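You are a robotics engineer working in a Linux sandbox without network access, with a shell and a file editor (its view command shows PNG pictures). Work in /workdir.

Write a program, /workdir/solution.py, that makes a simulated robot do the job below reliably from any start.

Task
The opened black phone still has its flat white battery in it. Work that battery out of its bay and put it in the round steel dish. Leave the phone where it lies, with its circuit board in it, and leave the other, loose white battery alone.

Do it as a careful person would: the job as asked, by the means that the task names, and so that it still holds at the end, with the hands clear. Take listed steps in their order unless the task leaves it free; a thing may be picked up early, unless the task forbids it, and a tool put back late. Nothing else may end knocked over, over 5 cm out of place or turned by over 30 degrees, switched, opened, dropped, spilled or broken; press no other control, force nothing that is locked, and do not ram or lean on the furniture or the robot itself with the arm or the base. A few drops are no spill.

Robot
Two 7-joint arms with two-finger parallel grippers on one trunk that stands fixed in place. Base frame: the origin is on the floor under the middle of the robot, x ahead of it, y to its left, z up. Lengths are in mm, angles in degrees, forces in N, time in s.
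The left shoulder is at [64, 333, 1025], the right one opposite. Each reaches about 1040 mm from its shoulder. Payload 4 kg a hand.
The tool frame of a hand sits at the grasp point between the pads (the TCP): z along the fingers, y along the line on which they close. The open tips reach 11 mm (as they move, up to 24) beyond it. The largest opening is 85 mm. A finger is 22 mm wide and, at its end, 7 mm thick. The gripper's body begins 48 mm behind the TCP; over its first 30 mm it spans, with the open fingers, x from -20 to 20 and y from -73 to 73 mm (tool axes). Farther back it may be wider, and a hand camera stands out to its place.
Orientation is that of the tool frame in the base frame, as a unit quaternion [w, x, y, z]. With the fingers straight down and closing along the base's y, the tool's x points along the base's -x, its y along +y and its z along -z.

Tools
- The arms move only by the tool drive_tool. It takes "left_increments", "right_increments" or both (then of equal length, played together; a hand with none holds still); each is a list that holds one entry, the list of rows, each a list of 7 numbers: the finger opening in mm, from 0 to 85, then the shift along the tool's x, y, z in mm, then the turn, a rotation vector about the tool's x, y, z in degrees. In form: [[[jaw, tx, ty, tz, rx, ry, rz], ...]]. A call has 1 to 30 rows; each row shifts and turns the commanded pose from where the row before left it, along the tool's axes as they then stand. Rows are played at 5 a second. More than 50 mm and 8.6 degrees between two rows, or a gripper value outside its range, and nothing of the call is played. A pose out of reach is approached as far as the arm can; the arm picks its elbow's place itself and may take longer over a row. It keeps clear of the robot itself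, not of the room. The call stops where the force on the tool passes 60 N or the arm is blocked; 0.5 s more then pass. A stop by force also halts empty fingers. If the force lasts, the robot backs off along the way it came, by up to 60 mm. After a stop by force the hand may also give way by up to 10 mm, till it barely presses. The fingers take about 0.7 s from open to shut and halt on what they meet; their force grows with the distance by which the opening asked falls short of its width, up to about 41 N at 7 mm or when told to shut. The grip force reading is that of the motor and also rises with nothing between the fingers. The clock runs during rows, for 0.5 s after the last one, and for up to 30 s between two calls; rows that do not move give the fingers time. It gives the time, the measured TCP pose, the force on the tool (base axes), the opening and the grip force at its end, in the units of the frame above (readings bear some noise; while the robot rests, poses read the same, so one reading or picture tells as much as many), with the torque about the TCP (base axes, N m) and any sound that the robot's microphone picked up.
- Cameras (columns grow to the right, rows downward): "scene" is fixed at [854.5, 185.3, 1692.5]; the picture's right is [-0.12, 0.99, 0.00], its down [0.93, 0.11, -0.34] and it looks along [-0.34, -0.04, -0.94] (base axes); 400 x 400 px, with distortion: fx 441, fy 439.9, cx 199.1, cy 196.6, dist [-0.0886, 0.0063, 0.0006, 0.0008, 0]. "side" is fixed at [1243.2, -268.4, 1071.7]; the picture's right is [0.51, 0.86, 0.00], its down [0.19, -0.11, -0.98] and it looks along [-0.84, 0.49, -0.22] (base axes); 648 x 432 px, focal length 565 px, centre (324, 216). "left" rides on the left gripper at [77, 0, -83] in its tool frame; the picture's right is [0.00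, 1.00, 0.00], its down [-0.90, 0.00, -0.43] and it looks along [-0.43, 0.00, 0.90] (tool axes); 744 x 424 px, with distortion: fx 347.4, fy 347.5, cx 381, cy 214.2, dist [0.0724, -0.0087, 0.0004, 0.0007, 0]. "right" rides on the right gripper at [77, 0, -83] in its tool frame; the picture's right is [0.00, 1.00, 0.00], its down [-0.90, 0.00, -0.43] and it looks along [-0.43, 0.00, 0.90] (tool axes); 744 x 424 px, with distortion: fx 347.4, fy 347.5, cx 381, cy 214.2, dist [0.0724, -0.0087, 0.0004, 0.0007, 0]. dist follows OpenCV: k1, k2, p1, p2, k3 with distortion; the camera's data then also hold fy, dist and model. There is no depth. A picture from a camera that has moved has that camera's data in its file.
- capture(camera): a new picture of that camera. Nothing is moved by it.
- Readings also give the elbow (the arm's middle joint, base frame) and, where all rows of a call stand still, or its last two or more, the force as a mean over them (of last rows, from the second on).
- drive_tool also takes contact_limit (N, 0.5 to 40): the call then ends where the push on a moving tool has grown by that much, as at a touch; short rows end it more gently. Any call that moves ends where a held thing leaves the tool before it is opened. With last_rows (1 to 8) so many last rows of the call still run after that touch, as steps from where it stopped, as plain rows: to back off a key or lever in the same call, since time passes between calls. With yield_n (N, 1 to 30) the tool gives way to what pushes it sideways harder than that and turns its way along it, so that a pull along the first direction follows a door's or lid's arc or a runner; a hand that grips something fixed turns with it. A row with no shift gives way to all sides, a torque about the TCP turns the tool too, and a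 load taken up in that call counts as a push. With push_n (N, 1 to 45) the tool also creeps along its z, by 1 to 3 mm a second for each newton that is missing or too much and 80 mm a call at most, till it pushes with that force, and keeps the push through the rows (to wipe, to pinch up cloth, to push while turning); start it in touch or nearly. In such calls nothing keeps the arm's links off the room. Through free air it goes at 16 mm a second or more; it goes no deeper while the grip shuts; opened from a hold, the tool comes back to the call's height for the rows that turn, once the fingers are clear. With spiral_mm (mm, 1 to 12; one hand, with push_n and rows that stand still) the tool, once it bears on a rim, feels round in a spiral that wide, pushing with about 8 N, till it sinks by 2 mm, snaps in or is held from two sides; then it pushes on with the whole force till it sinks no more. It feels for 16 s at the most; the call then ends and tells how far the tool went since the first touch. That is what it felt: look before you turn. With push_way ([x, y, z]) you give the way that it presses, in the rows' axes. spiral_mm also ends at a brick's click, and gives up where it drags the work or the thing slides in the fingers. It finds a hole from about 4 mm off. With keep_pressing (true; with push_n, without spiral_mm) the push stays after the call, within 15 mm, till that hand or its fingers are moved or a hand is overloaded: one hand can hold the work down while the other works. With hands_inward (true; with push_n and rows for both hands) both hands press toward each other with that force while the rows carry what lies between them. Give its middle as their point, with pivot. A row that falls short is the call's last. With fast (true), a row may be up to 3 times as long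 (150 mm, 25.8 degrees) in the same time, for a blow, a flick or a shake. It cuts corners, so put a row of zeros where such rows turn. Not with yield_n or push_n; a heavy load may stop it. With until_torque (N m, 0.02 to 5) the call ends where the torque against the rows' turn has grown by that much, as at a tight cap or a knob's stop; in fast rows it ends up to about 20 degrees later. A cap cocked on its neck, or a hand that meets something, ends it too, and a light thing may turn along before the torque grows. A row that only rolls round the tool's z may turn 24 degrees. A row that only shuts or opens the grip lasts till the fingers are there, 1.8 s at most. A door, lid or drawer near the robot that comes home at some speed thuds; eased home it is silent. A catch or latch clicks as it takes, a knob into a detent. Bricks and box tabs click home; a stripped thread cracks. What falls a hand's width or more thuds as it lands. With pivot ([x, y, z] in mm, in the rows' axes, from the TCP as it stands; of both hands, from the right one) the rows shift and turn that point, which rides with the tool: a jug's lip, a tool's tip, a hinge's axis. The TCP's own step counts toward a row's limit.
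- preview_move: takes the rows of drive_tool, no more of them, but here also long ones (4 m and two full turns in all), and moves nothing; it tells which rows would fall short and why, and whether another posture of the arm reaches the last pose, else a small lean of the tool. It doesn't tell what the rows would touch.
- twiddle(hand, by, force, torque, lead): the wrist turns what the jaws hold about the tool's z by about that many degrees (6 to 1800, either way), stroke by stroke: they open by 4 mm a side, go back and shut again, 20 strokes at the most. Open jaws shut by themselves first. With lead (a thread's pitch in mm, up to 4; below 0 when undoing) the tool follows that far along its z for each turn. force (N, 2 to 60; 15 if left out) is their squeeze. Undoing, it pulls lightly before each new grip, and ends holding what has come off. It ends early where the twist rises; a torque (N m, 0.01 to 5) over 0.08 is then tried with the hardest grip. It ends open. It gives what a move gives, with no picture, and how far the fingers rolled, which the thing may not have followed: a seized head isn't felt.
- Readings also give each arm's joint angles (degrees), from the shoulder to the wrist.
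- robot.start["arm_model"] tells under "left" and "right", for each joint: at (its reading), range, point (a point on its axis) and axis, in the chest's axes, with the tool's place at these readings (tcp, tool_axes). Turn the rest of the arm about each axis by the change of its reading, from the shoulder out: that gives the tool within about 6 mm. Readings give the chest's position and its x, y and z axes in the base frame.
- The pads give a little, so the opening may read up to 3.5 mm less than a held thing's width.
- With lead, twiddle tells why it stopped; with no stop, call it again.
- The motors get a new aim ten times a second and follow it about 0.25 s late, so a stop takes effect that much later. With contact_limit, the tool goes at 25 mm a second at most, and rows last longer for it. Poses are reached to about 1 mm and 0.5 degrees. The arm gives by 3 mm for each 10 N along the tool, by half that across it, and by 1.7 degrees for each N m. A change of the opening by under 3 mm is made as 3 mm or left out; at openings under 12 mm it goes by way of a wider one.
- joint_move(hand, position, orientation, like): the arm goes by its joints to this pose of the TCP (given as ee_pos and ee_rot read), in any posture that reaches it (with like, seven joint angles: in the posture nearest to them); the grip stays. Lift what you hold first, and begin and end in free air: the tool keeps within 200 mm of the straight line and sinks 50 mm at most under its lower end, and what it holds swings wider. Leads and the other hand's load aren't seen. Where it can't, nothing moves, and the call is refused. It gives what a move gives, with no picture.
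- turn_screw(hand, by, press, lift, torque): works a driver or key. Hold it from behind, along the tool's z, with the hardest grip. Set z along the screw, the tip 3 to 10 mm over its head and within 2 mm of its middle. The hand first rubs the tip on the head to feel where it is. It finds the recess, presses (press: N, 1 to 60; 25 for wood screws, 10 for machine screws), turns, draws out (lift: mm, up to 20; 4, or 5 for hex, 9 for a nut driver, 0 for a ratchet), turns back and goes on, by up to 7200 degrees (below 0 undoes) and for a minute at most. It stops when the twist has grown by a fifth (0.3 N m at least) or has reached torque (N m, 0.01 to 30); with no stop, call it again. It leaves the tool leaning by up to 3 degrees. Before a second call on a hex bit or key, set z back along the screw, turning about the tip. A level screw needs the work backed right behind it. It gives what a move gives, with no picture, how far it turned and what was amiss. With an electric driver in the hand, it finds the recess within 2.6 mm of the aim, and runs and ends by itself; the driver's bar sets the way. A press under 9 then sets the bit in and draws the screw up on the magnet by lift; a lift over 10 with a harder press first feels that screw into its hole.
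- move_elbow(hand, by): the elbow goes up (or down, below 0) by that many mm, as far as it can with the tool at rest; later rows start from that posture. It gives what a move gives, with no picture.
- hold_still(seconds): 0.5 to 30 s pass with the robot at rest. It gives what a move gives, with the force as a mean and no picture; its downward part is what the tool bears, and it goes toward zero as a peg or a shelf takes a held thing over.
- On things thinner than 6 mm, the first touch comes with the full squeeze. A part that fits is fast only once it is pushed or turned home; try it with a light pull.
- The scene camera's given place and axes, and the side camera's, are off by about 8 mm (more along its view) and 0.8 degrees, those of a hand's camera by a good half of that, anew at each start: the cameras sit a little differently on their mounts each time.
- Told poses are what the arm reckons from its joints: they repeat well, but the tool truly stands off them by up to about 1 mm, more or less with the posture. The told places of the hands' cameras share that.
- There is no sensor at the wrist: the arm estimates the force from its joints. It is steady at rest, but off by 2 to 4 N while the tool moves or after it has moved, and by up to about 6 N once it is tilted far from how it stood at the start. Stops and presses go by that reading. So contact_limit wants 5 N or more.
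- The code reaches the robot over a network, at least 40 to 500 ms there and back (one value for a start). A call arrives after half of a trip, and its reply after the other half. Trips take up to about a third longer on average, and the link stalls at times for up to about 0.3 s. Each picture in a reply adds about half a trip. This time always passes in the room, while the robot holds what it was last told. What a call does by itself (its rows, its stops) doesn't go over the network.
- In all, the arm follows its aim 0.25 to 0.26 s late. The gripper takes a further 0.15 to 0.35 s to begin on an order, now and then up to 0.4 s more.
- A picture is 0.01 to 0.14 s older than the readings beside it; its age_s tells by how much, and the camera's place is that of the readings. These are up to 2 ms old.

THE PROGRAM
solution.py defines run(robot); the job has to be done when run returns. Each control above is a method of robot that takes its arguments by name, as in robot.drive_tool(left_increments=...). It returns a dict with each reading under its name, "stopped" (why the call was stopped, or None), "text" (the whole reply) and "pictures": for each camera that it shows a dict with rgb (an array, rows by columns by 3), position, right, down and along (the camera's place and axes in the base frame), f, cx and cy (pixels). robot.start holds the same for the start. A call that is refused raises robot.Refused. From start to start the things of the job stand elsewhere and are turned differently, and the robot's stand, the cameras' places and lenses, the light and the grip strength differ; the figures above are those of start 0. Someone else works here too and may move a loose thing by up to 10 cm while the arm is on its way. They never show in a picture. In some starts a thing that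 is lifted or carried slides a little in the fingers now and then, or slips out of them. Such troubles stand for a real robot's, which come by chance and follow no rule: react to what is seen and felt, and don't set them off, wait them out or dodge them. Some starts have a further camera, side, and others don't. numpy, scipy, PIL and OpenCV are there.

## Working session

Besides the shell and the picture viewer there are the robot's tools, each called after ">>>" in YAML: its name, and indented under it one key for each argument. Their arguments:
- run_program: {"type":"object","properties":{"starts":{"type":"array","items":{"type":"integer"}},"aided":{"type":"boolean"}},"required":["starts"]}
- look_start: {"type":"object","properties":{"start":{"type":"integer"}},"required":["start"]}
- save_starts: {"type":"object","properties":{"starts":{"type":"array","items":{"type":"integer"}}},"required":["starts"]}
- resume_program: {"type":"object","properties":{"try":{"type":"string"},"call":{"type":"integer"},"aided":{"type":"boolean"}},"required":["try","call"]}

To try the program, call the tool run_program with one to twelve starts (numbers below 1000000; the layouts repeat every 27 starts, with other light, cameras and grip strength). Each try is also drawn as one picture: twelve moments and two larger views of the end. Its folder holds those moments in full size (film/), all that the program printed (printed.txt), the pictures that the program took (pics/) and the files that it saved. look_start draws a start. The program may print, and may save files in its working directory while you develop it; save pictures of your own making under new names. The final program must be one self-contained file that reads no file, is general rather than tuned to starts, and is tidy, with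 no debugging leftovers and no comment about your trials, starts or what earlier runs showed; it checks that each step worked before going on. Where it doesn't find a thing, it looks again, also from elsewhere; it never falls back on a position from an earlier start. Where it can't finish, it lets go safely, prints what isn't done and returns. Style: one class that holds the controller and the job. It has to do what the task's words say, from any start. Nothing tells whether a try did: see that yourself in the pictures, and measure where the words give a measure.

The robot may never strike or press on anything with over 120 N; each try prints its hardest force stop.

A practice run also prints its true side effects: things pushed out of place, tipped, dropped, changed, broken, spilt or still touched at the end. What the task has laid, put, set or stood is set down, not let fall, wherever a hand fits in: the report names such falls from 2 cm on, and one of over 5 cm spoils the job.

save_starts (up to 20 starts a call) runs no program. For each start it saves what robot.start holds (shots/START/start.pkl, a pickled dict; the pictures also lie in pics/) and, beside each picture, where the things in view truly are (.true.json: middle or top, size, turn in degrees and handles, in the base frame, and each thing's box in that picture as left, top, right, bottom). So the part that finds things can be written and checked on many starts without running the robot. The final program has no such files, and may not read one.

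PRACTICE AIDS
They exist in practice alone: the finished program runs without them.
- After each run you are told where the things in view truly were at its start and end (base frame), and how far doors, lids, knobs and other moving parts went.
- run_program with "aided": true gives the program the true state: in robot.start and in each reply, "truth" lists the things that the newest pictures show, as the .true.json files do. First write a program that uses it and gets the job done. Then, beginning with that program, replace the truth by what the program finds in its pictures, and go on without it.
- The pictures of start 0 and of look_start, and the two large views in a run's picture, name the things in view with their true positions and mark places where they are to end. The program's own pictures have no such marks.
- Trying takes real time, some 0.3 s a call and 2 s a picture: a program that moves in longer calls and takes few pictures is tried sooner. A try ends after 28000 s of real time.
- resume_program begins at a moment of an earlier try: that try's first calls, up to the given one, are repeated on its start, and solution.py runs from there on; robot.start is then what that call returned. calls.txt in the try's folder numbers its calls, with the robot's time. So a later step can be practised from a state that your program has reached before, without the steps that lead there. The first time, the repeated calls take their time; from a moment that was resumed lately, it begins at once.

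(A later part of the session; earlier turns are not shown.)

```bash
cd /workdir; cat dev/job.py
```

```text
"""Works the battery out of the opened phone and lays it in the steel dish.

Only the upper half of the battery stands proud of the phone's rims, which is too little to carry it by.
So it is first pinched lightly there, raised and laid across the rims, and then taken over its whole
thickness and carried to the dish. Lengths are in mm, angles in degrees and forces in N.
"""
from types import SimpleNamespace

import cv2
import numpy as np
from scipy.optimize import least_squares
from scipy.spatial.transform import Rotation

HANDS = ("left", "right")
UP = np.array([0.0, 0.0, 1.0])

BENCH = np.array([750.0, 0.0, 760.0])  # middle of the working area, on the table top
BENCH_RADIUS = 550.0
BATTERY_WIDTH, BATTERY_THICKNESS = 63.0, 5.0
LABEL_HALF_LENGTH, LABEL_HALF_WIDTH = 39.25, 30.9  # the white part between the two yellow stripes
LABEL_HEIGHT = 9.0  # over the table, while the battery is in the phone
BAY_DEPTH = 2.5
DISH_RADIUS, DISH_HEIGHT = 75.2, 42.0

WRIST_LENGTH, ARM_SPAN = 309.5, 728.0  # TCP to wrist; shoulder to wrist with the elbow still bent
REST = {"left": (450.0, 300.0, 1060.0), "right": (450.0, -380.0, 1060.0)}
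CAMERA_PLACE = np.array([77.0, 0.0, -83.0])
CAMERA_AXES = np.array([[0.0, 1.0, 0.0], [-0.9028, 0.0, -0.43], [-0.43, 0.0, 0.9028]])
FINGER_HALF_WIDTH = 11.0
# A finger's visible edges: from, to and number of points, as (tool x, out from the pad, back from the tip).
FINGER_EDGES = [((-6, 0, 0), (7, 0, 0), 12), ((10, 2, 1.8), (10, 6, 1.8), 6),
                ((11, 6.6, 4), (11, 6.6, 35), 16), ((11, 1.5, 4), (11, 1.5, 35), 16),
                ((11, 2.5, 37.4), (11, 6.5, 37.4), 6), ((-11, 0.1, 5), (-11, 0.1, 35), 16)]

JAW_IN_BAY, JAW_CLEAR, JAW_LIGHT, JAW_FIRM = 68.0, 71.0, 62.0, 55.0
TOUCH = 6.0
ROUNDS = 14


class BatteryJob:
    """The job, the arm control and the picture analysis that it needs."""

    def __init__(self, robot):
        self.robot = robot
        self.reading = robot.start
        self.aim = {hand: self.pose(hand) for hand in HANDS}
        self.jaw = {hand: 85.0 for hand in HANDS}
        self.mount = {hand: np.zeros(6) for hand in HANDS}
        self.hand = None  # the hand that is over the table
        self.taken_from = None  # where the hand took the battery, as long as it may hold it
        self.dish = None  # middle of the dish's rim
        self.trail = []  # where the battery is to be looked for, likeliest first

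    # ------------------------------------------------------------------ the job

    def run(self):
        try:
            self.work()
            print("The battery lies in the dish.")
        except (RuntimeError, self.robot.Refused) as trouble:
            print(f"Not done: the battery is not known to be in the dish ({trouble}).")
        try:
            self.let_go()
            self.rest(self.hand)
        except (RuntimeError, self.robot.Refused) as trouble:
            print(f"Not done: the hand could not be drawn clear ({trouble}).")

    def work(self):
        self.find_dish()
        battery = self.find_phone_battery()
        for _ in range(ROUNDS):
            try:
                if battery.housed:
                    self.unseat(battery)
                else:
                    self.deliver(battery)
            except (RuntimeError, self.robot.Refused) as trouble:
                print(f"Trying again: {trouble}.")
                self.let_go()
            battery = self.find_battery_again()
            if self.lies_in_dish(battery):
                return
        raise RuntimeError("too many tries")

    def unseat(self, battery):
        """Raises the battery out of its bay and lays it across the phone's rims, clear of the board."""
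        across = battery.yaw + 90
        across += np.clip(self.fold(self.bearing(self.carrier(), battery.centre) - across), -20, 20)
        self.turn_in_place(battery, across)

    def turn_in_place(self, battery, yaw):
        """Lays the battery down where it is, with its length along the given heading."""
        leans = {hand: self.least_lean(hand, 18, [(battery.centre, battery.yaw), (battery.centre, yaw)])
                 for hand in sorted(HANDS, key=lambda hand: hand != self.hand)}
        hand = min(leans, key=leans.get)
        if np.isinf(leans[hand]):
            raise RuntimeError("the battery is out of reach")
        self.take(hand, battery, leans[hand])
        place, rotation = self.taken_from
        self.bear(place + 8 * UP, rotation, step=3)
        pivot = place + rotation.apply(self.grip_point(BATTERY_WIDTH))
        twist = self.heading(hand, battery.centre, yaw) - self.heading(hand, battery.centre, battery.yaw)
        turned = self.turn("z", twist)
        place, rotation = pivot + turned.apply(place - pivot), turned * rotation
        self.bear(place + 8 * UP, rotation)
        self.bear(place + (BAY_DEPTH * battery.housed + 0.5) * UP, rotation, step=3)
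        self.release()

    def deliver(self, battery):
        """Carries the loose battery just over the dish's rim and sets it down in the middle."""
        hand = self.carrier()
        lean = self.least_lean(hand, 20, [(battery.centre + 35 * UP, battery.yaw), (self.dish, None)])
        if np.isinf(lean):
            if np.isinf(self.least_lean(hand, 20, [(battery.centre + 35 * UP, None), (self.dish, None)])):
                raise RuntimeError("neither arm reaches both the battery and the dish")
            self.turn_in_place(battery, self.bearing(hand, battery.centre))
            return
        battery = self.take(hand, battery, lean)
        place, rotation = self.taken_from
        in_hand = rotation.inv().apply(battery.centre - place)
        carrying = self.dish[2] + BATTERY_THICKNESS + 7

        def over(spot):
            held = self.tool(self.bearing(hand, spot), lean)
            return np.r_[spot[:2], carrying] - held.apply(in_hand), held

        self.bear(place + (carrying - battery.centre[2]) * UP, rotation, step=15)
        for spot in self.dish_spots():
            if not self.reaches(hand, *over(spot)):
                continue
            self.bear(*over(spot))
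            if self.see_dish(self.look(), spot, 130):
                break
        else:
            self.let_go()
            self.find_dish()
            return
        if not self.reaches(hand, *over(self.dish), slack=4):
            raise RuntimeError("the dish is out of reach with this grip")
        self.bear(*over(self.dish))
        to_floor = carrying - BATTERY_THICKNESS - (self.dish[2] - DISH_HEIGHT)
        lowered = self.feel_down(to_floor + 4, leeway=12)
        if not self.holds():
            raise RuntimeError("the battery slipped out over the dish")
        if lowered < to_floor - 12:
            self.bear(*over(self.dish), step=15)
            raise RuntimeError("the battery did not go down into the dish")
        self.release()

    def take(self, hand, battery, lean):
        """Grips the battery across its width. Returns the battery as last seen."""
        self.use(hand, battery.centre)
        jaw = JAW_IN_BAY if battery.housed else JAW_CLEAR
        self.go(*self.grip_pose(battery, lean, jaw, 50), jaw=jaw)
        for _ in range(3):
            self.go(*self.grip_pose(battery, lean, jaw, 14), step=15)
            seen = self.see_battery(self.look(), battery.centre, 40)
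            if seen is None or seen.housed != battery.housed:
                raise RuntimeError("the battery is no longer where it was")
            moved, battery = np.linalg.norm(seen.centre - battery.centre), seen
            if moved < 6:
                break
        self.trail = [battery.centre]
        place, rotation = self.grip_pose(battery, lean, jaw, 4)
        self.go(place, rotation, step=10)
        depth = self.feel_down(11.5, leeway=7) - 4
        if depth < 1.0:
            raise RuntimeError("a finger came down on top of the battery")
        # The tips travel forward as they close; if they scraped on the rims they would ride up the battery.
        advance = (self.tip_reach(BATTERY_WIDTH) - self.tip_reach(jaw)) * np.cos(np.radians(lean))
        self.go(place - (4 + depth - advance) * UP, rotation)
        self.grip(JAW_LIGHT if battery.housed else JAW_FIRM)
        if battery.housed and not self.holds():
            self.grip(JAW_LIGHT - 3.5)
        if not self.holds():
            raise RuntimeError("the fingers did not get hold of the battery")
        self.taken_from = self.pose(hand)
        return battery

    def bear(self, place, rotation, step=30):
        """Moves the held battery, keeping track of where it would lie if it slipped out."""
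        for _ in range(3):
            arrived = self.move(place, rotation, step=step)
            self.trail.insert(0, self.on_table(self.fingertips()))
            if not self.holds():
                self.taken_from = None
                raise RuntimeError("the battery slipped out")
            if arrived:
                return
        raise RuntimeError("the way of the battery is blocked")

    def release(self):
        """Opens the fingers and draws them back the way they point."""
        self.grip(JAW_CLEAR)
        self.taken_from = None
        place, rotation = self.pose(self.hand)
        rise = BENCH[2] + DISH_HEIGHT + 15 - self.fingertips()[2]
        if rise > 0:
            self.go(place + rise * rotation.apply(UP) / rotation.apply(UP)[2], rotation, step=20)

    def let_go(self):
        """Frees the hand; a battery that it holds is set down where it was taken."""
        if self.hand is None:
            return
        if self.taken_from is not None and self.holds():
            place, rotation = self.taken_from
            try:
                self.bear(np.r_[place[:2], max(self.aim[self.hand][0][2], place[2] + 8)], rotation)
            except RuntimeError as trouble:
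                print(f"On the way back: {trouble}.")
            if self.holds():
                self.feel_down(self.aim[self.hand][0][2] - place[2] + 5, leeway=12)
        self.release()

    def lies_in_dish(self, battery):
        if np.linalg.norm((battery.centre - self.dish)[:2]) > 150 or battery.housed:
            return False
        self.go(*self.view_pose(self.hand, battery.centre, 220), jaw=85)
        view = self.look()
        seen = self.see_battery(view, battery.centre, 60)
        return (seen is not None and self.see_dish(view, seen.centre, 60)
                and np.linalg.norm((seen.centre - self.dish)[:2]) < 35 and seen.centre[2] < self.dish[2] - 15)

    # ------------------------------------------------------------------ finding things

    def find_dish(self):
        for spot in self.search_spots(DISH_HEIGHT, self.dish_guesses):
            if self.see_dish(self.look_at(spot, 280), spot, 200):
                return
        raise RuntimeError("no dish was found")

    def find_phone_battery(self):
        """The battery that sits between a phone's boards; the loose one doesn't."""
        for spot in self.search_spots(LABEL_HEIGHT, self.phone_guesses):
            battery = self.see_battery(self.look_at(spot, 250), spot, 160, housed_only=True)
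            if battery is not None:
                self.trail = [battery.centre]
                return battery
        raise RuntimeError("no phone with a battery in it was found")

    def find_battery_again(self):
        """Looks only near the way that the battery went, so as not to take the other one for it."""
        last, first = self.trail[0], self.trail[-1]
        around = [last + 80 * self.turn("z", angle).apply([1, 0, 0]) for angle in (90, 270, 0, 180)]
        for spot in [last, (last + first) / 2, first] + around:
            view = self.look_at(spot, 220, self.hand)
            for height in (0, 18, 38):
                battery = self.see_battery(view, spot + height * UP, 140)
                if battery is not None:
                    self.trail = [battery.centre]
                    return battery
        raise RuntimeError("the battery was not found again")

    def search_spots(self, height, guesses):
        """Places worth a close look: what the fixed cameras suggest, then all of the table in reach."""
        middle = BENCH + height * UP
        for camera in ("scene", "side"):
            if camera in self.robot.start["pictures"]:
                view = self.robot.capture(camera=camera)["pictures"][camera]
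                yield from guesses(view, middle, BENCH_RADIUS, 3.0)
                for hand in HANDS:
                    self.rest(hand)
        for x in (-60, 120):
            for y in (350, 120, -110, -340):
                yield middle + [x, y, 0]

    def dish_spots(self):
        """Where to look for the dish with the battery in the hand."""
        known = self.dish
        yield known
        view = self.robot.capture(camera="scene")["pictures"]["scene"]
        yield from self.dish_guesses(view, known, 110, 3.0)[:1]
        for angle in (180, 270, 0):
            yield known + 70 * self.turn("z", angle).apply([1, 0, 0])

    def see_dish(self, view, near, radius):
        """Notes where the dish is, if this picture shows it."""
        for guess in self.dish_guesses(view, np.r_[near[:2], BENCH[2] + DISH_HEIGHT], radius, 2.0):
            centre, support = self.fit_rim(view, guess)
            if support > 0.45:
                self.dish = centre
                return True
        return False

    def see_battery(self, view, near, radius, housed_only=False):
        for centre, yaw in self.scan(view, near, radius, 1.0, self.rate_label):
            pose, (stripes, sides, corners) = self.fit_label(view, centre, yaw)
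            if stripes > 0.45 and max(sides, corners) > 0.45:
                battery = SimpleNamespace(centre=pose[:3], yaw=pose[3], housed=self.is_housed(view, pose))
                if battery.housed or not housed_only:
                    return battery
        return None

    def look_at(self, spot, distance, hand=None):
        if hand is None or np.linalg.norm(spot - self.shoulder(hand)) > 950:
            hand = min(HANDS, key=lambda h: np.linalg.norm(spot - self.shoulder(h)) - 60 * (h == self.hand))
        self.use(hand, spot)
        self.go(*self.view_pose(hand, spot, distance), jaw=85)
        return self.look()

    def look(self):
        """A picture of the hand's camera, with the camera's place corrected by where it sees the fingers."""
        hand = self.hand
        picture = self.robot.capture(camera=hand)["pictures"][hand]
        if self.taken_from is None:
            mount, support = self.fit_mount(picture, self.reading[hand + "_finger_gap"])
            if support > 0.75:
                self.mount[hand] = mount
        return self.mounted(picture, self.mount[hand], *self.pose(hand))

    # ------------------------------------------------------------------ planning

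    def carrier(self):
        return min(HANDS, key=lambda hand: np.linalg.norm(self.dish - self.shoulder(hand)))

    def shoulder(self, hand):
        x, y, _ = self.robot.start["arm_model"][hand]["point"][0]
< truncated lines 319-432 >
...]})
        self.jaw[self.hand] = jaw

    def feel_down(self, distance, leeway):
        """Goes straight down till something is touched or the distance is used up; returns how far it went.

        A touch more than leeway short of the distance is tried a second time, as the force is only estimated.
        """
        start, rotation = self.aim[self.hand]
        for _ in range(2):
            self.move(start - distance * UP, rotation, step=3, contact_limit=TOUCH)
            lowered = start[2] - self.pose(self.hand)[0][2]
            if lowered > distance - leeway:
                break
        return lowered

    def go(self, place, rotation, **options):
        if not self.move(place, rotation, **options):
            raise RuntimeError(f"the arm was stopped: {self.reading['stopped']}")

    def move(self, place, rotation, jaw=None, step=40, hand=None, **limits):
        """Moves the tool along a straight line. Tells whether it got there without a stop."""
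        hand = hand or self.hand
        self.jaw[hand] = self.jaw[hand] if jaw is None else jaw
        start, before = self.aim[hand]
        swing = (before.inv() * rotation).as_rotvec(degrees=True)
        count = int(np.ceil(max(np.linalg.norm(place - start) / step, np.linalg.norm(swing) / 8, 1)))
        rows = []
        for index in range(count):
            axes = before * Rotation.from_rotvec(swing * index / count, degrees=True)
            rows.append(np.r_[self.jaw[hand], axes.inv().apply(place - start) / count, swing / count].tolist())
        rows.append([self.jaw[hand], 0, 0, 0, 0, 0, 0])
        for first in range(0, len(rows), 30):
            self.reading = self.robot.drive_tool(**{hand + "_increments": [rows[first:first + 30]]}, **limits)
            if self.reading["stopped"]:
                self.aim[hand] = self.pose(hand)
                return False
        fell_short = "out of reach" in self.reading["text"]
        self.aim[hand] = self.pose(hand) if fell_short else (place, rotation)
        return True

    # ------------------------------------------------------------------ picture analysis

    @classmethod
    def phone_guesses(cls, view, middle, radius, cell):
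        return [centre for centre, _ in cls.scan(view, middle, radius, cell, cls.rate_phone)][:2]

    @classmethod
    def dish_guesses(cls, view, middle, radius, cell):
        """Middles of grey discs of the dish's size on a coloured ground, best first."""
        rgb, seen, points = cls.plan_view(view, middle, radius + DISH_RADIUS + 20, cell)
        ticks = np.arange(-int(95 / cell), int(95 / cell) + 1) * cell
        beyond = np.hypot(*np.meshgrid(ticks, ticks)) - DISH_RADIUS

        def grey_and_seen(mask):
            grey, share = (cv2.filter2D(layer, -1, (mask / mask.sum()).astype(np.float32),
                                        borderType=cv2.BORDER_CONSTANT) for layer in (cls.greyish(rgb) * seen, seen))
            return grey / (share + 1e-3), share

        (disc, disc_seen), (ring, ring_seen) = grey_and_seen(beyond < -4), grey_and_seen((beyond > 3) & (beyond < 18))
        score = (2 * disc - 1 - ring) * ring_seen * (disc_seen > 0.4)
        score *= np.linalg.norm(points - middle, axis=-1) < radius
        return [points[peak] for peak in cls.peaks(score, 2, 80 / cell)]

    @classmethod
    def scan(cls, view, middle, radius, cell, rate):
        """Slides and turns a pattern of boxes over the table; gives the best rated (place, yaw)."""
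        rgb, seen, points = cls.plan_view(view, middle, radius + 70, cell)
        white = cls.whiteness(rgb)
        layers = np.dstack([white, white ** 2, cls.yellowness(rgb), cls.greyish(rgb)])
        size = len(rgb)
        best, yaws = np.zeros((size, size), np.float32), np.zeros((size, size))
        for yaw in range(0, 180, 3):
            warp = cv2.getRotationMatrix2D((size // 2, size // 2), yaw, 1)
            turned, shown = (cv2.warpAffine(image, warp, (size, size)) for image in (layers, seen))

            def boxes(length, width, along=0, across=0, image=turned):
                """The layers' means over the box in the middle, or over a pair of boxes on both sides of it."""
                mean = cv2.blur(image, (int(length / cell) // 2 * 2 + 1, int(width / cell) // 2 * 2 + 1))
                mean = np.moveaxis(np.atleast_3d(mean), 2, 0)
                shift = np.round(np.array([across, along]) / cell).astype(int)
                return [np.roll(mean, side * shift, (1, 2)) for side in (-1, 1)] if shift.any() else mean

            score = rate(boxes) * (boxes(86, 64, image=shown)[0] > 0.97)
            score = cv2.warpAffine(score, warp, (size, size), flags=cv2.INTER_LINEAR | cv2.WARP_INVERSE_MAP)
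            yaws[score > best] = yaw
            best = np.maximum(best, score)
        best *= np.linalg.norm(points - middle, axis=-1) < radius
        return [(points[peak], yaws[peak]) for peak in cls.peaks(best, 4, 50 / cell)]

    @staticmethod
    def rate_label(boxes):
        """An even white field between two yellow stripes."""
        white, square, yellow, grey = boxes(72, 56)
        score = np.minimum(*[white - end[0] + end[2] - yellow for end in boxes(2, 62, along=41)])
        score += sum(np.clip(white - side[0], -20, 0.6 * white) for side in boxes(76, 4, across=35)) / 4
        score -= 2 * np.sqrt(np.maximum(square - white ** 2, 0))
        return score * grey ** 2 / (white + 40)

    @staticmethod
    def rate_phone(boxes):
        """A white field between two dark boards, with a coloured ground along both sides."""
        white, _, _, grey = boxes(72, 56)
        boards = np.minimum(*[np.maximum(white - end[0], 0) * end[3] for end in boxes(18, 56, along=54)])
        return grey * boards / (white + 40) * np.minimum(*[1 - side[3] for side in boxes(110, 12, across=48)])

    @classmethod
    def is_housed(cls, view, pose):
        """Whether the phone's dark boards lie beyond the battery's ends, as far as those are in view."""
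        def colour(start, end):
            patch = np.mgrid[start:end:8j, -24:24:16j, 0:1].reshape(3, -1).T
            pixels = cls.project(view, pose[:3] + cls.turn("z", pose[3]).apply(patch))
            pixels = pixels[cls.in_picture(view, pixels, 1)]
            return np.median(cls.sample(view["rgb"], pixels[None])[0], axis=0) if len(pixels) > 40 else None

        white = cls.whiteness(colour(-30, 30))
        ends = [end for end in (colour(48, 62), colour(-62, -48)) if end is not None]
        return bool(ends) and all(end.max() < 0.75 * white and cls.greyness(end) > 0.4 for end in ends)

    @classmethod
    def fit_label(cls, view, centre, yaw):
        """The label's pose (x, y, z, yaw, pitch, roll), and how well stripes, sides and stripe ends match."""
        length, width = LABEL_HALF_LENGTH, LABEL_HALF_WIDTH
        in_stripes = np.outer([-1, 1], np.linspace(40.3, 41.7, 5)).ravel()
        marks = []
        for side in (-1, 1):
            marks += [(side * length, v, 0, 0, side, 0, 0) for v in np.linspace(-28, 28, 16)]
            marks += [(u, side * width, 0, -side, 0, 0, 1) for u in np.linspace(-36, 36, 12)]
            marks += [(u, side * width, 0, -side, 0, 0, 2) for u in in_stripes]
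        points, tangents, kinds = np.split(np.array(marks), [3, 6], axis=1)
        inside = cls.project(view, centre + cls.turn("z", yaw).apply(0.7 * points))
        contrast = 0.25 * np.median(cls.whiteness(cls.sample(view["rgb"], inside[None]))) + 1

        def outline(pose):
            rotation = cls.turn("ZYX", pose[3:])
            return cls.edge_pixels(view, pose[:3] + rotation.apply(points), rotation.apply(tangents))

        def strength(inner, outer):
            whiter, yellower = (shade(inner) - shade(outer) for shade in (cls.whiteness, cls.yellowness))
            return np.choose(kinds.astype(int), [-yellower, 0.6 * whiter, 1.5 * yellower]) / contrast

        scale = view["f"] / np.linalg.norm(centre - view["position"])
        pose, support = cls.fit_edges(view, outline, strength, np.r_[centre, yaw, 0, 0], [9, 9, 4, 9, 1.5, 1.5],
                                      (4 * scale, 2.5 * scale, 2.5, 2.5))
        return pose, [support[kinds[:, 0] == kind].mean() for kind in range(3)]

    @classmethod
    def fit_rim(cls, view, centre):
        """The middle of the dish's rim, and the share of the rim that the picture bears out."""
        radial = cls.turn("z", np.arange(0, 360, 4)[:, None]).apply([1, 0, 0])
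        scale = view["f"] / np.linalg.norm(centre - view["position"])
        centre, support = cls.fit_edges(
            view, lambda middle: cls.edge_pixels(view, middle + DISH_RADIUS * radial, np.cross(UP, radial)),
            lambda inner, outer: (cls.greyness(inner) - cls.greyness(outer)) / 0.12,
            centre, [20, 20, 1], (8 * scale, 4 * scale, 3))
        return centre, support.mean()

    @classmethod
    def fit_mount(cls, picture, gap):
        """How the camera sits off its nominal place (shift, turn), judged by the fingers' edges."""
        points, tangents = [], []
        for side in (-1, 1):
            for start, end, count in FINGER_EDGES:
                edge = (np.linspace(start, end, count) + [0, gap / 2, -cls.tip_reach(gap)]) * [1, side, -1]
                points += list(edge)
                tangents += [edge[1] - edge[0]] * count
        points, tangents = np.array(points), np.array(tangents)

        def outline(mount):
            return cls.edge_pixels(cls.mounted(picture, mount), points, tangents)

        def strength(inner, outer):
            return np.linalg.norm(np.sqrt(outer) - np.sqrt(inner), axis=-1) / 0.6

        shifts = np.mgrid[-10:11, -10:11, -20:21:2].reshape(3, -1).T @ CAMERA_AXES
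        pixels = cls.project(cls.mounted(picture, np.zeros(6)), points - shifts[:, None])
        normals = outline(np.zeros(6))[1]
        image = cv2.GaussianBlur(picture["rgb"].astype(np.float32), (0, 0), 1.3)
        score = np.sqrt(strength(cls.sample(image, pixels - normals), cls.sample(image, pixels + normals))).mean(1)
        mount, support = cls.fit_edges(picture, outline, strength, np.r_[shifts[score.argmax()], 0, 0, 0],
                                       [9, 9, 9, 0.4, 0.4, 0.4], (4, 2.5, 2))
        return mount, support.mean()

    @classmethod
    def fit_edges(cls, view, outline, strength, guess, slack, spans):
        """Draws an outline to the strongest edges within each span (pixels) in turn.

        Returns the outline's values and, for each of its points, how well it lies on an edge (0 to 1).
        """
        image = cv2.GaussianBlur(view["rgb"].astype(np.float32), (0, 0), 0.8)
        fit = np.array(guess, float)
        for span in spans:
            pixels, normals = outline(fit)
            offsets = np.arange(-span, span + 0.01, 0.25)
            power = strength(*(cls.sample(image, pixels[:, None] + (offsets[:, None] + step) * normals[:, None])
                               for step in (-0.8, 0.8)))
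            top = power.argmax(1)
            found = pixels + offsets[top, None] * normals
            weight = np.clip(power.max(1), 0, 1) * (top > 0) * (top < len(offsets) - 1)
            weight *= cls.in_picture(view, pixels, span + 1)

            def misses(values):
                return ((outline(values)[0] - found) * normals).sum(1)

            fit = least_squares(lambda values: np.r_[weight * misses(values), (values - guess) / slack], fit,
                                loss="cauchy", f_scale=0.7).x
        return fit, weight * (abs(misses(fit)) < 1.5)

    @classmethod
    def edge_pixels(cls, view, points, tangents):
        """Where edge points fall in the picture, and the edges' normals there."""
        pixels = cls.project(view, points)
        step = cls.project(view, points + tangents) - pixels
        return pixels, step[:, ::-1] * [-1, 1] / (np.linalg.norm(step, axis=1)[:, None] + 1e-9)

    @classmethod
    def plan_view(cls, view, middle, radius, cell):
        """The picture redrawn on the level plane through middle: colours, what is in view, and the points."""
        ticks = np.arange(-round(radius / cell), round(radius / cell) + 1) * cell
        x, y = np.meshgrid(ticks, ticks)
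        points = middle + np.stack([x, y, 0 * x], -1)
        pixels = cls.project(view, points)
        blur = max(0.5, 0.4 * cell * view["f"] / np.linalg.norm(middle - view["position"]))
        rgb = cls.sample(cv2.GaussianBlur(view["rgb"].astype(np.float32), (0, 0), blur), pixels)
        return rgb, cls.in_picture(view, pixels, 0).astype(np.float32), points

    @staticmethod
    def mounted(picture, mount, place=np.zeros(3), rotation=Rotation.identity()):
        right, down, along = (rotation * Rotation.from_rotvec(mount[3:], degrees=True)).apply(CAMERA_AXES)
        position = place + rotation.apply(CAMERA_PLACE + mount[:3])
        return dict(picture, position=position, right=right, down=down, along=along)

    @staticmethod
    def project(view, points):
        """The pixels of points; those far outside the lens's field get a pixel off the picture."""
        rays = (points - view["position"]) @ np.transpose([view["right"], view["down"], view["along"]])
        x, y = (rays[..., axis] / np.maximum(rays[..., 2], 1e-3) for axis in (0, 1))
        k1, k2, p1, p2, k3 = view.get("dist", [0] * 5)
        square = np.minimum(x * x + y * y, 1.7)
        gain = 1 + square * (k1 + square * (k2 + square * k3))
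        u = x * gain + 2 * p1 * x * y + p2 * (square + 2 * x * x)
        v = y * gain + 2 * p2 * x * y + p1 * (square + 2 * y * y)
        pixels = np.stack([view["f"] * u + view["cx"], view.get("fy", view["f"]) * v + view["cy"]], -1)
        return np.where(square[..., None] < 1.7, pixels, -9.0)

    @staticmethod
    def in_picture(view, pixels, margin):
        return ((pixels >= margin) & (pixels <= np.array(view["rgb"].shape[1::-1]) - 1 - margin)).all(-1)

    @staticmethod
    def sample(image, pixels):
        pixels = pixels.astype(np.float32)
        return cv2.remap(image, pixels[..., 0], pixels[..., 1], cv2.INTER_LINEAR)

    @staticmethod
    def peaks(score, count, spacing):
        score = score.astype(np.float32)
        for _ in range(count):
            row, column = np.unravel_index(score.argmax(), score.shape)
            if score[row, column] < 0.1:
                return
            yield row, column
            cv2.circle(score, (int(column), int(row)), int(spacing), 0, -1)

    @staticmethod
    def whiteness(rgb):
        return np.minimum(np.minimum(rgb[..., 0], rgb[..., 1]), rgb[..., 2])

    @staticmethod
    def yellowness(rgb):
        return np.maximum(np.minimum(rgb[..., 0], rgb[..., 1]) - rgb[..., 2], 0)

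    @classmethod
    def greyness(cls, rgb):
        return cls.whiteness(rgb) / (np.maximum(np.maximum(rgb[..., 0], rgb[..., 1]), rgb[..., 2]) + 4)

    @classmethod
    def greyish(cls, rgb):
        return np.clip((cls.greyness(rgb) - 0.4) / 0.25, 0, 1)


def run(robot):
    BatteryJob(robot).run()
```

```bash
cd /workdir; cat dev/wrap.py; ls runs | tail -12; ls runs/018_start25
```

```text
import sys as _sys, traceback as _tb
np.set_printoptions(suppress=True,precision=1,linewidth=250)
def log(*a):
    with open('log.txt','a') as f: print(*a,file=f)
class Spy:
    def __init__(s,r): s.r=r;s.start=r.start;s.Refused=r.Refused;s.n=0
    def __getattr__(s,name):
        def call(**kw):
            s.n+=1;who='>'.join([f.name for f in _tb.extract_stack()[:-1] if f.name not in('run','work','move','<module>','call','go','w','<genexpr>')][-3:])
            try: L=getattr(s.r,name)(**kw)
            except s.Refused as e: log(s.n,who,'REFUSED',e);raise
            if name=='capture':
                log(s.n,who,'cap',kw['camera'],[(t['name'][-7:],t['centre'],t['yaw'],t['tilt']) for t in L.get('truth',[]) if t['name'] in('phone battery','opened phone','steel parts dish')] or '');return L
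            h=kw.get('hand') or [k[:-11] for k in kw if k.endswith('_increments')][0]
            extra=[l[:140] for l in L['text'].split('\n') if not l.startswith(('left_','right_','chest','time','stopped')) and 'joints allow' not in l]
            log(s.n,who,h[0],'t',L['time'],L[h+'_ee_pos'],'F',L[h+'_contact_force'],'gap',L[h+'_finger_gap'],L[h+'_grip_force'],'q',np.round(L[h+'_joint angles']).astype(int).tolist(),(L['stopped'] or '')[:70],extra or '')
            return L
        return call
def _spy(name):
    f=getattr(BatteryJob,name)
    def w(*a,**k):
        r=f(*a[1:],**k);log('     ',name,r[0],np.round(r[1],2).tolist()) if isinstance(r,tuple) else log('     ',name,r);return r
    setattr(BatteryJob,name,w)
for _n in('fit_label','fit_rim','is_housed'): _spy(_n)
_print=print
def print(*a):
    _print(*a)
    if 'file' not in a: log('PRINT',*a)
def log(*a):
    with open('log.txt','a') as f: _print(*a,file=f)
def run(robot):
    BatteryJob(Spy(robot)).run()
014_start0
014_start20
014_start25
015_start25
016_start0
016_start20
016_start25
017_start20
017_start25
018_start0
018_start20
018_start25
calls.txt
film
film.png
log.txt
pics
printed.txt
solution.py
```

```bash
cd /workdir; sed -n 315,436p dev/job.py
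```

```text
    def shoulder(self, hand):
        x, y, _ = self.robot.start["arm_model"][hand]["point"][0]
        return np.array([x, y, 0]) + self.robot.start["chest position"]

    def bearing(self, hand, spot):
        x, y, _ = spot - self.shoulder(hand)
        return np.degrees(np.arctan2(y, x))

    def heading(self, hand, spot, yaw):
        """Of the two headings along a line, the one that points away from the shoulder."""
        bearing = self.bearing(hand, spot)
        return bearing if yaw is None else bearing + self.fold(yaw - bearing)

    def reaches(self, hand, place, rotation, slack=0):
        return np.linalg.norm(place - rotation.apply(WRIST_LENGTH * UP) - self.shoulder(hand)) < ARM_SPAN + slack

    def least_lean(self, hand, start, grips):
        """The least lean with which the hand gets over all of these (place, yaw); infinite if none does."""
        for lean in range(start, 48):
            rotations = [self.tool(self.heading(hand, spot, yaw), lean) for spot, yaw in grips]
            if all(self.reaches(hand, spot + 14 * UP - rotation.apply(self.grip_point(JAW_CLEAR)), rotation)
                   for (spot, _), rotation in zip(grips, rotations)):
                return lean
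        return np.inf

    def grip_pose(self, battery, lean, jaw, height):
        """The pose with the lowest corners of the fingers that high over the battery's middle."""
        rotation = self.tool(self.heading(self.hand, battery.centre, battery.yaw), lean)
        place = battery.centre - rotation.apply(self.grip_point(jaw))
        place[2] = battery.centre[2] + height - rotation.apply([-FINGER_HALF_WIDTH, 0, self.tip_reach(jaw)])[2]
        return place, rotation

    def view_pose(self, hand, spot, distance):
        for lean in range(25, 70, 3):
            rotation = self.tool(self.bearing(hand, spot), lean)
            place = spot - rotation.apply(CAMERA_PLACE + distance * CAMERA_AXES[2])
            if self.reaches(hand, place, rotation, slack=-12):
                break
        return place, rotation

    def elbow_up(self, hand, place, rotation):
        """Joint angles for this pose with the elbow up and the wrist unwound."""
        model = self.robot.start["arm_model"][hand]
        goal = place - self.robot.start["chest position"]

        def miss(angles):
            turned, shift = Rotation.identity(), np.zeros(3)
            for point, axis, change in zip(model["point"], model["axis"], angles - model["at"]):
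                point = turned.apply(point) + shift
                joint = Rotation.from_rotvec(turned.apply(axis) * change, degrees=True)
                turned, shift = joint * turned, joint.apply(shift - point) + point
            axes = turned * Rotation.from_matrix(np.transpose(model["tool_axes"]))
            return np.r_[turned.apply(model["tcp"]) + shift - goal, 300 * (axes.inv() * rotation).as_rotvec(),
                         0.05 * angles[2]]

        guess = [self.bearing(hand, place) * model["axis"][0][2], 50, 0, 60, 0, 45, 0]
        return least_squares(miss, guess, bounds=np.transpose(model["range"]), max_nfev=60).x

    @classmethod
    def tool(cls, heading, lean):
        """Fingers down and leaning forward along the heading, with the camera ahead of them."""
        return cls.turn("ZY", [heading, -lean]) * cls.turn("x", 180)

    @classmethod
    def grip_point(cls, jaw):
        """The point of the tool that leaning fingers grip with."""
        return np.array([3 - FINGER_HALF_WIDTH, 0, cls.tip_reach(jaw)])

    @staticmethod
    def tip_reach(jaw):
        return float(np.interp(jaw, [0, 20, 40, 55, 64, 70, 85], [24.1, 24.0, 22.4, 20.1, 18.3, 16.6, 11.0]))

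    @staticmethod
    def turn(axes, angles):
        return Rotation.from_euler(axes, angles, degrees=True)

    @staticmethod
    def fold(angle):
        return (angle + 90) % 180 - 90

    @staticmethod
    def on_table(point):
        return np.r_[point[:2], BENCH[2] + LABEL_HEIGHT]

    # ------------------------------------------------------------------ arm control

    def pose(self, hand):
        w, x, y, z = self.reading[hand + "_ee_rot"]
        return np.array(self.reading[hand + "_ee_pos"]), Rotation.from_quat([x, y, z, w])

    def fingertips(self):
        place, rotation = self.pose(self.hand)
        return place + rotation.apply(self.grip_point(self.reading[self.hand + "_finger_gap"]))

    def holds(self):
        gap, force = self.reading[self.hand + "_finger_gap"], self.reading[self.hand + "_grip_force"]
        return abs(gap - BATTERY_WIDTH) < 1.5 and force > 0.8

    def use(self, hand, spot):
        """Makes this the working hand, over the given spot, with the other one out of its way."""
        if hand == self.hand:
            return
        self.rest(HANDS[hand == "left"])
        place, rotation = self.view_pose(hand, spot, 280)
        x, y, z, w = rotation.as_quat().tolist()
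        self.reading = self.robot.joint_move(hand=hand, position=place.tolist(), orientation=[w, x, y, z],
                                             like=self.elbow_up(hand, place, rotation).tolist())
        self.hand = hand
        self.aim[hand] = self.pose(hand) if self.reading["stopped"] else (place, rotation)

    def rest(self, hand):
        if hand is not None and np.linalg.norm(self.aim[hand][0] - REST[hand]) > 20:
            self.go(np.array(REST[hand]), self.aim[hand][1], hand=hand)

    def grip(self, jaw):
        self.reading = self.robot.drive_tool(**{self.hand + "_increments": [[[jaw, 0, 0, 0, 0, 0, 0]] * 2]})
        self.jaw[self.hand] = jaw

    def feel_down(self, distance, leeway):
        """Goes straight down till something is touched or the distance is used up; returns how far it went.
```

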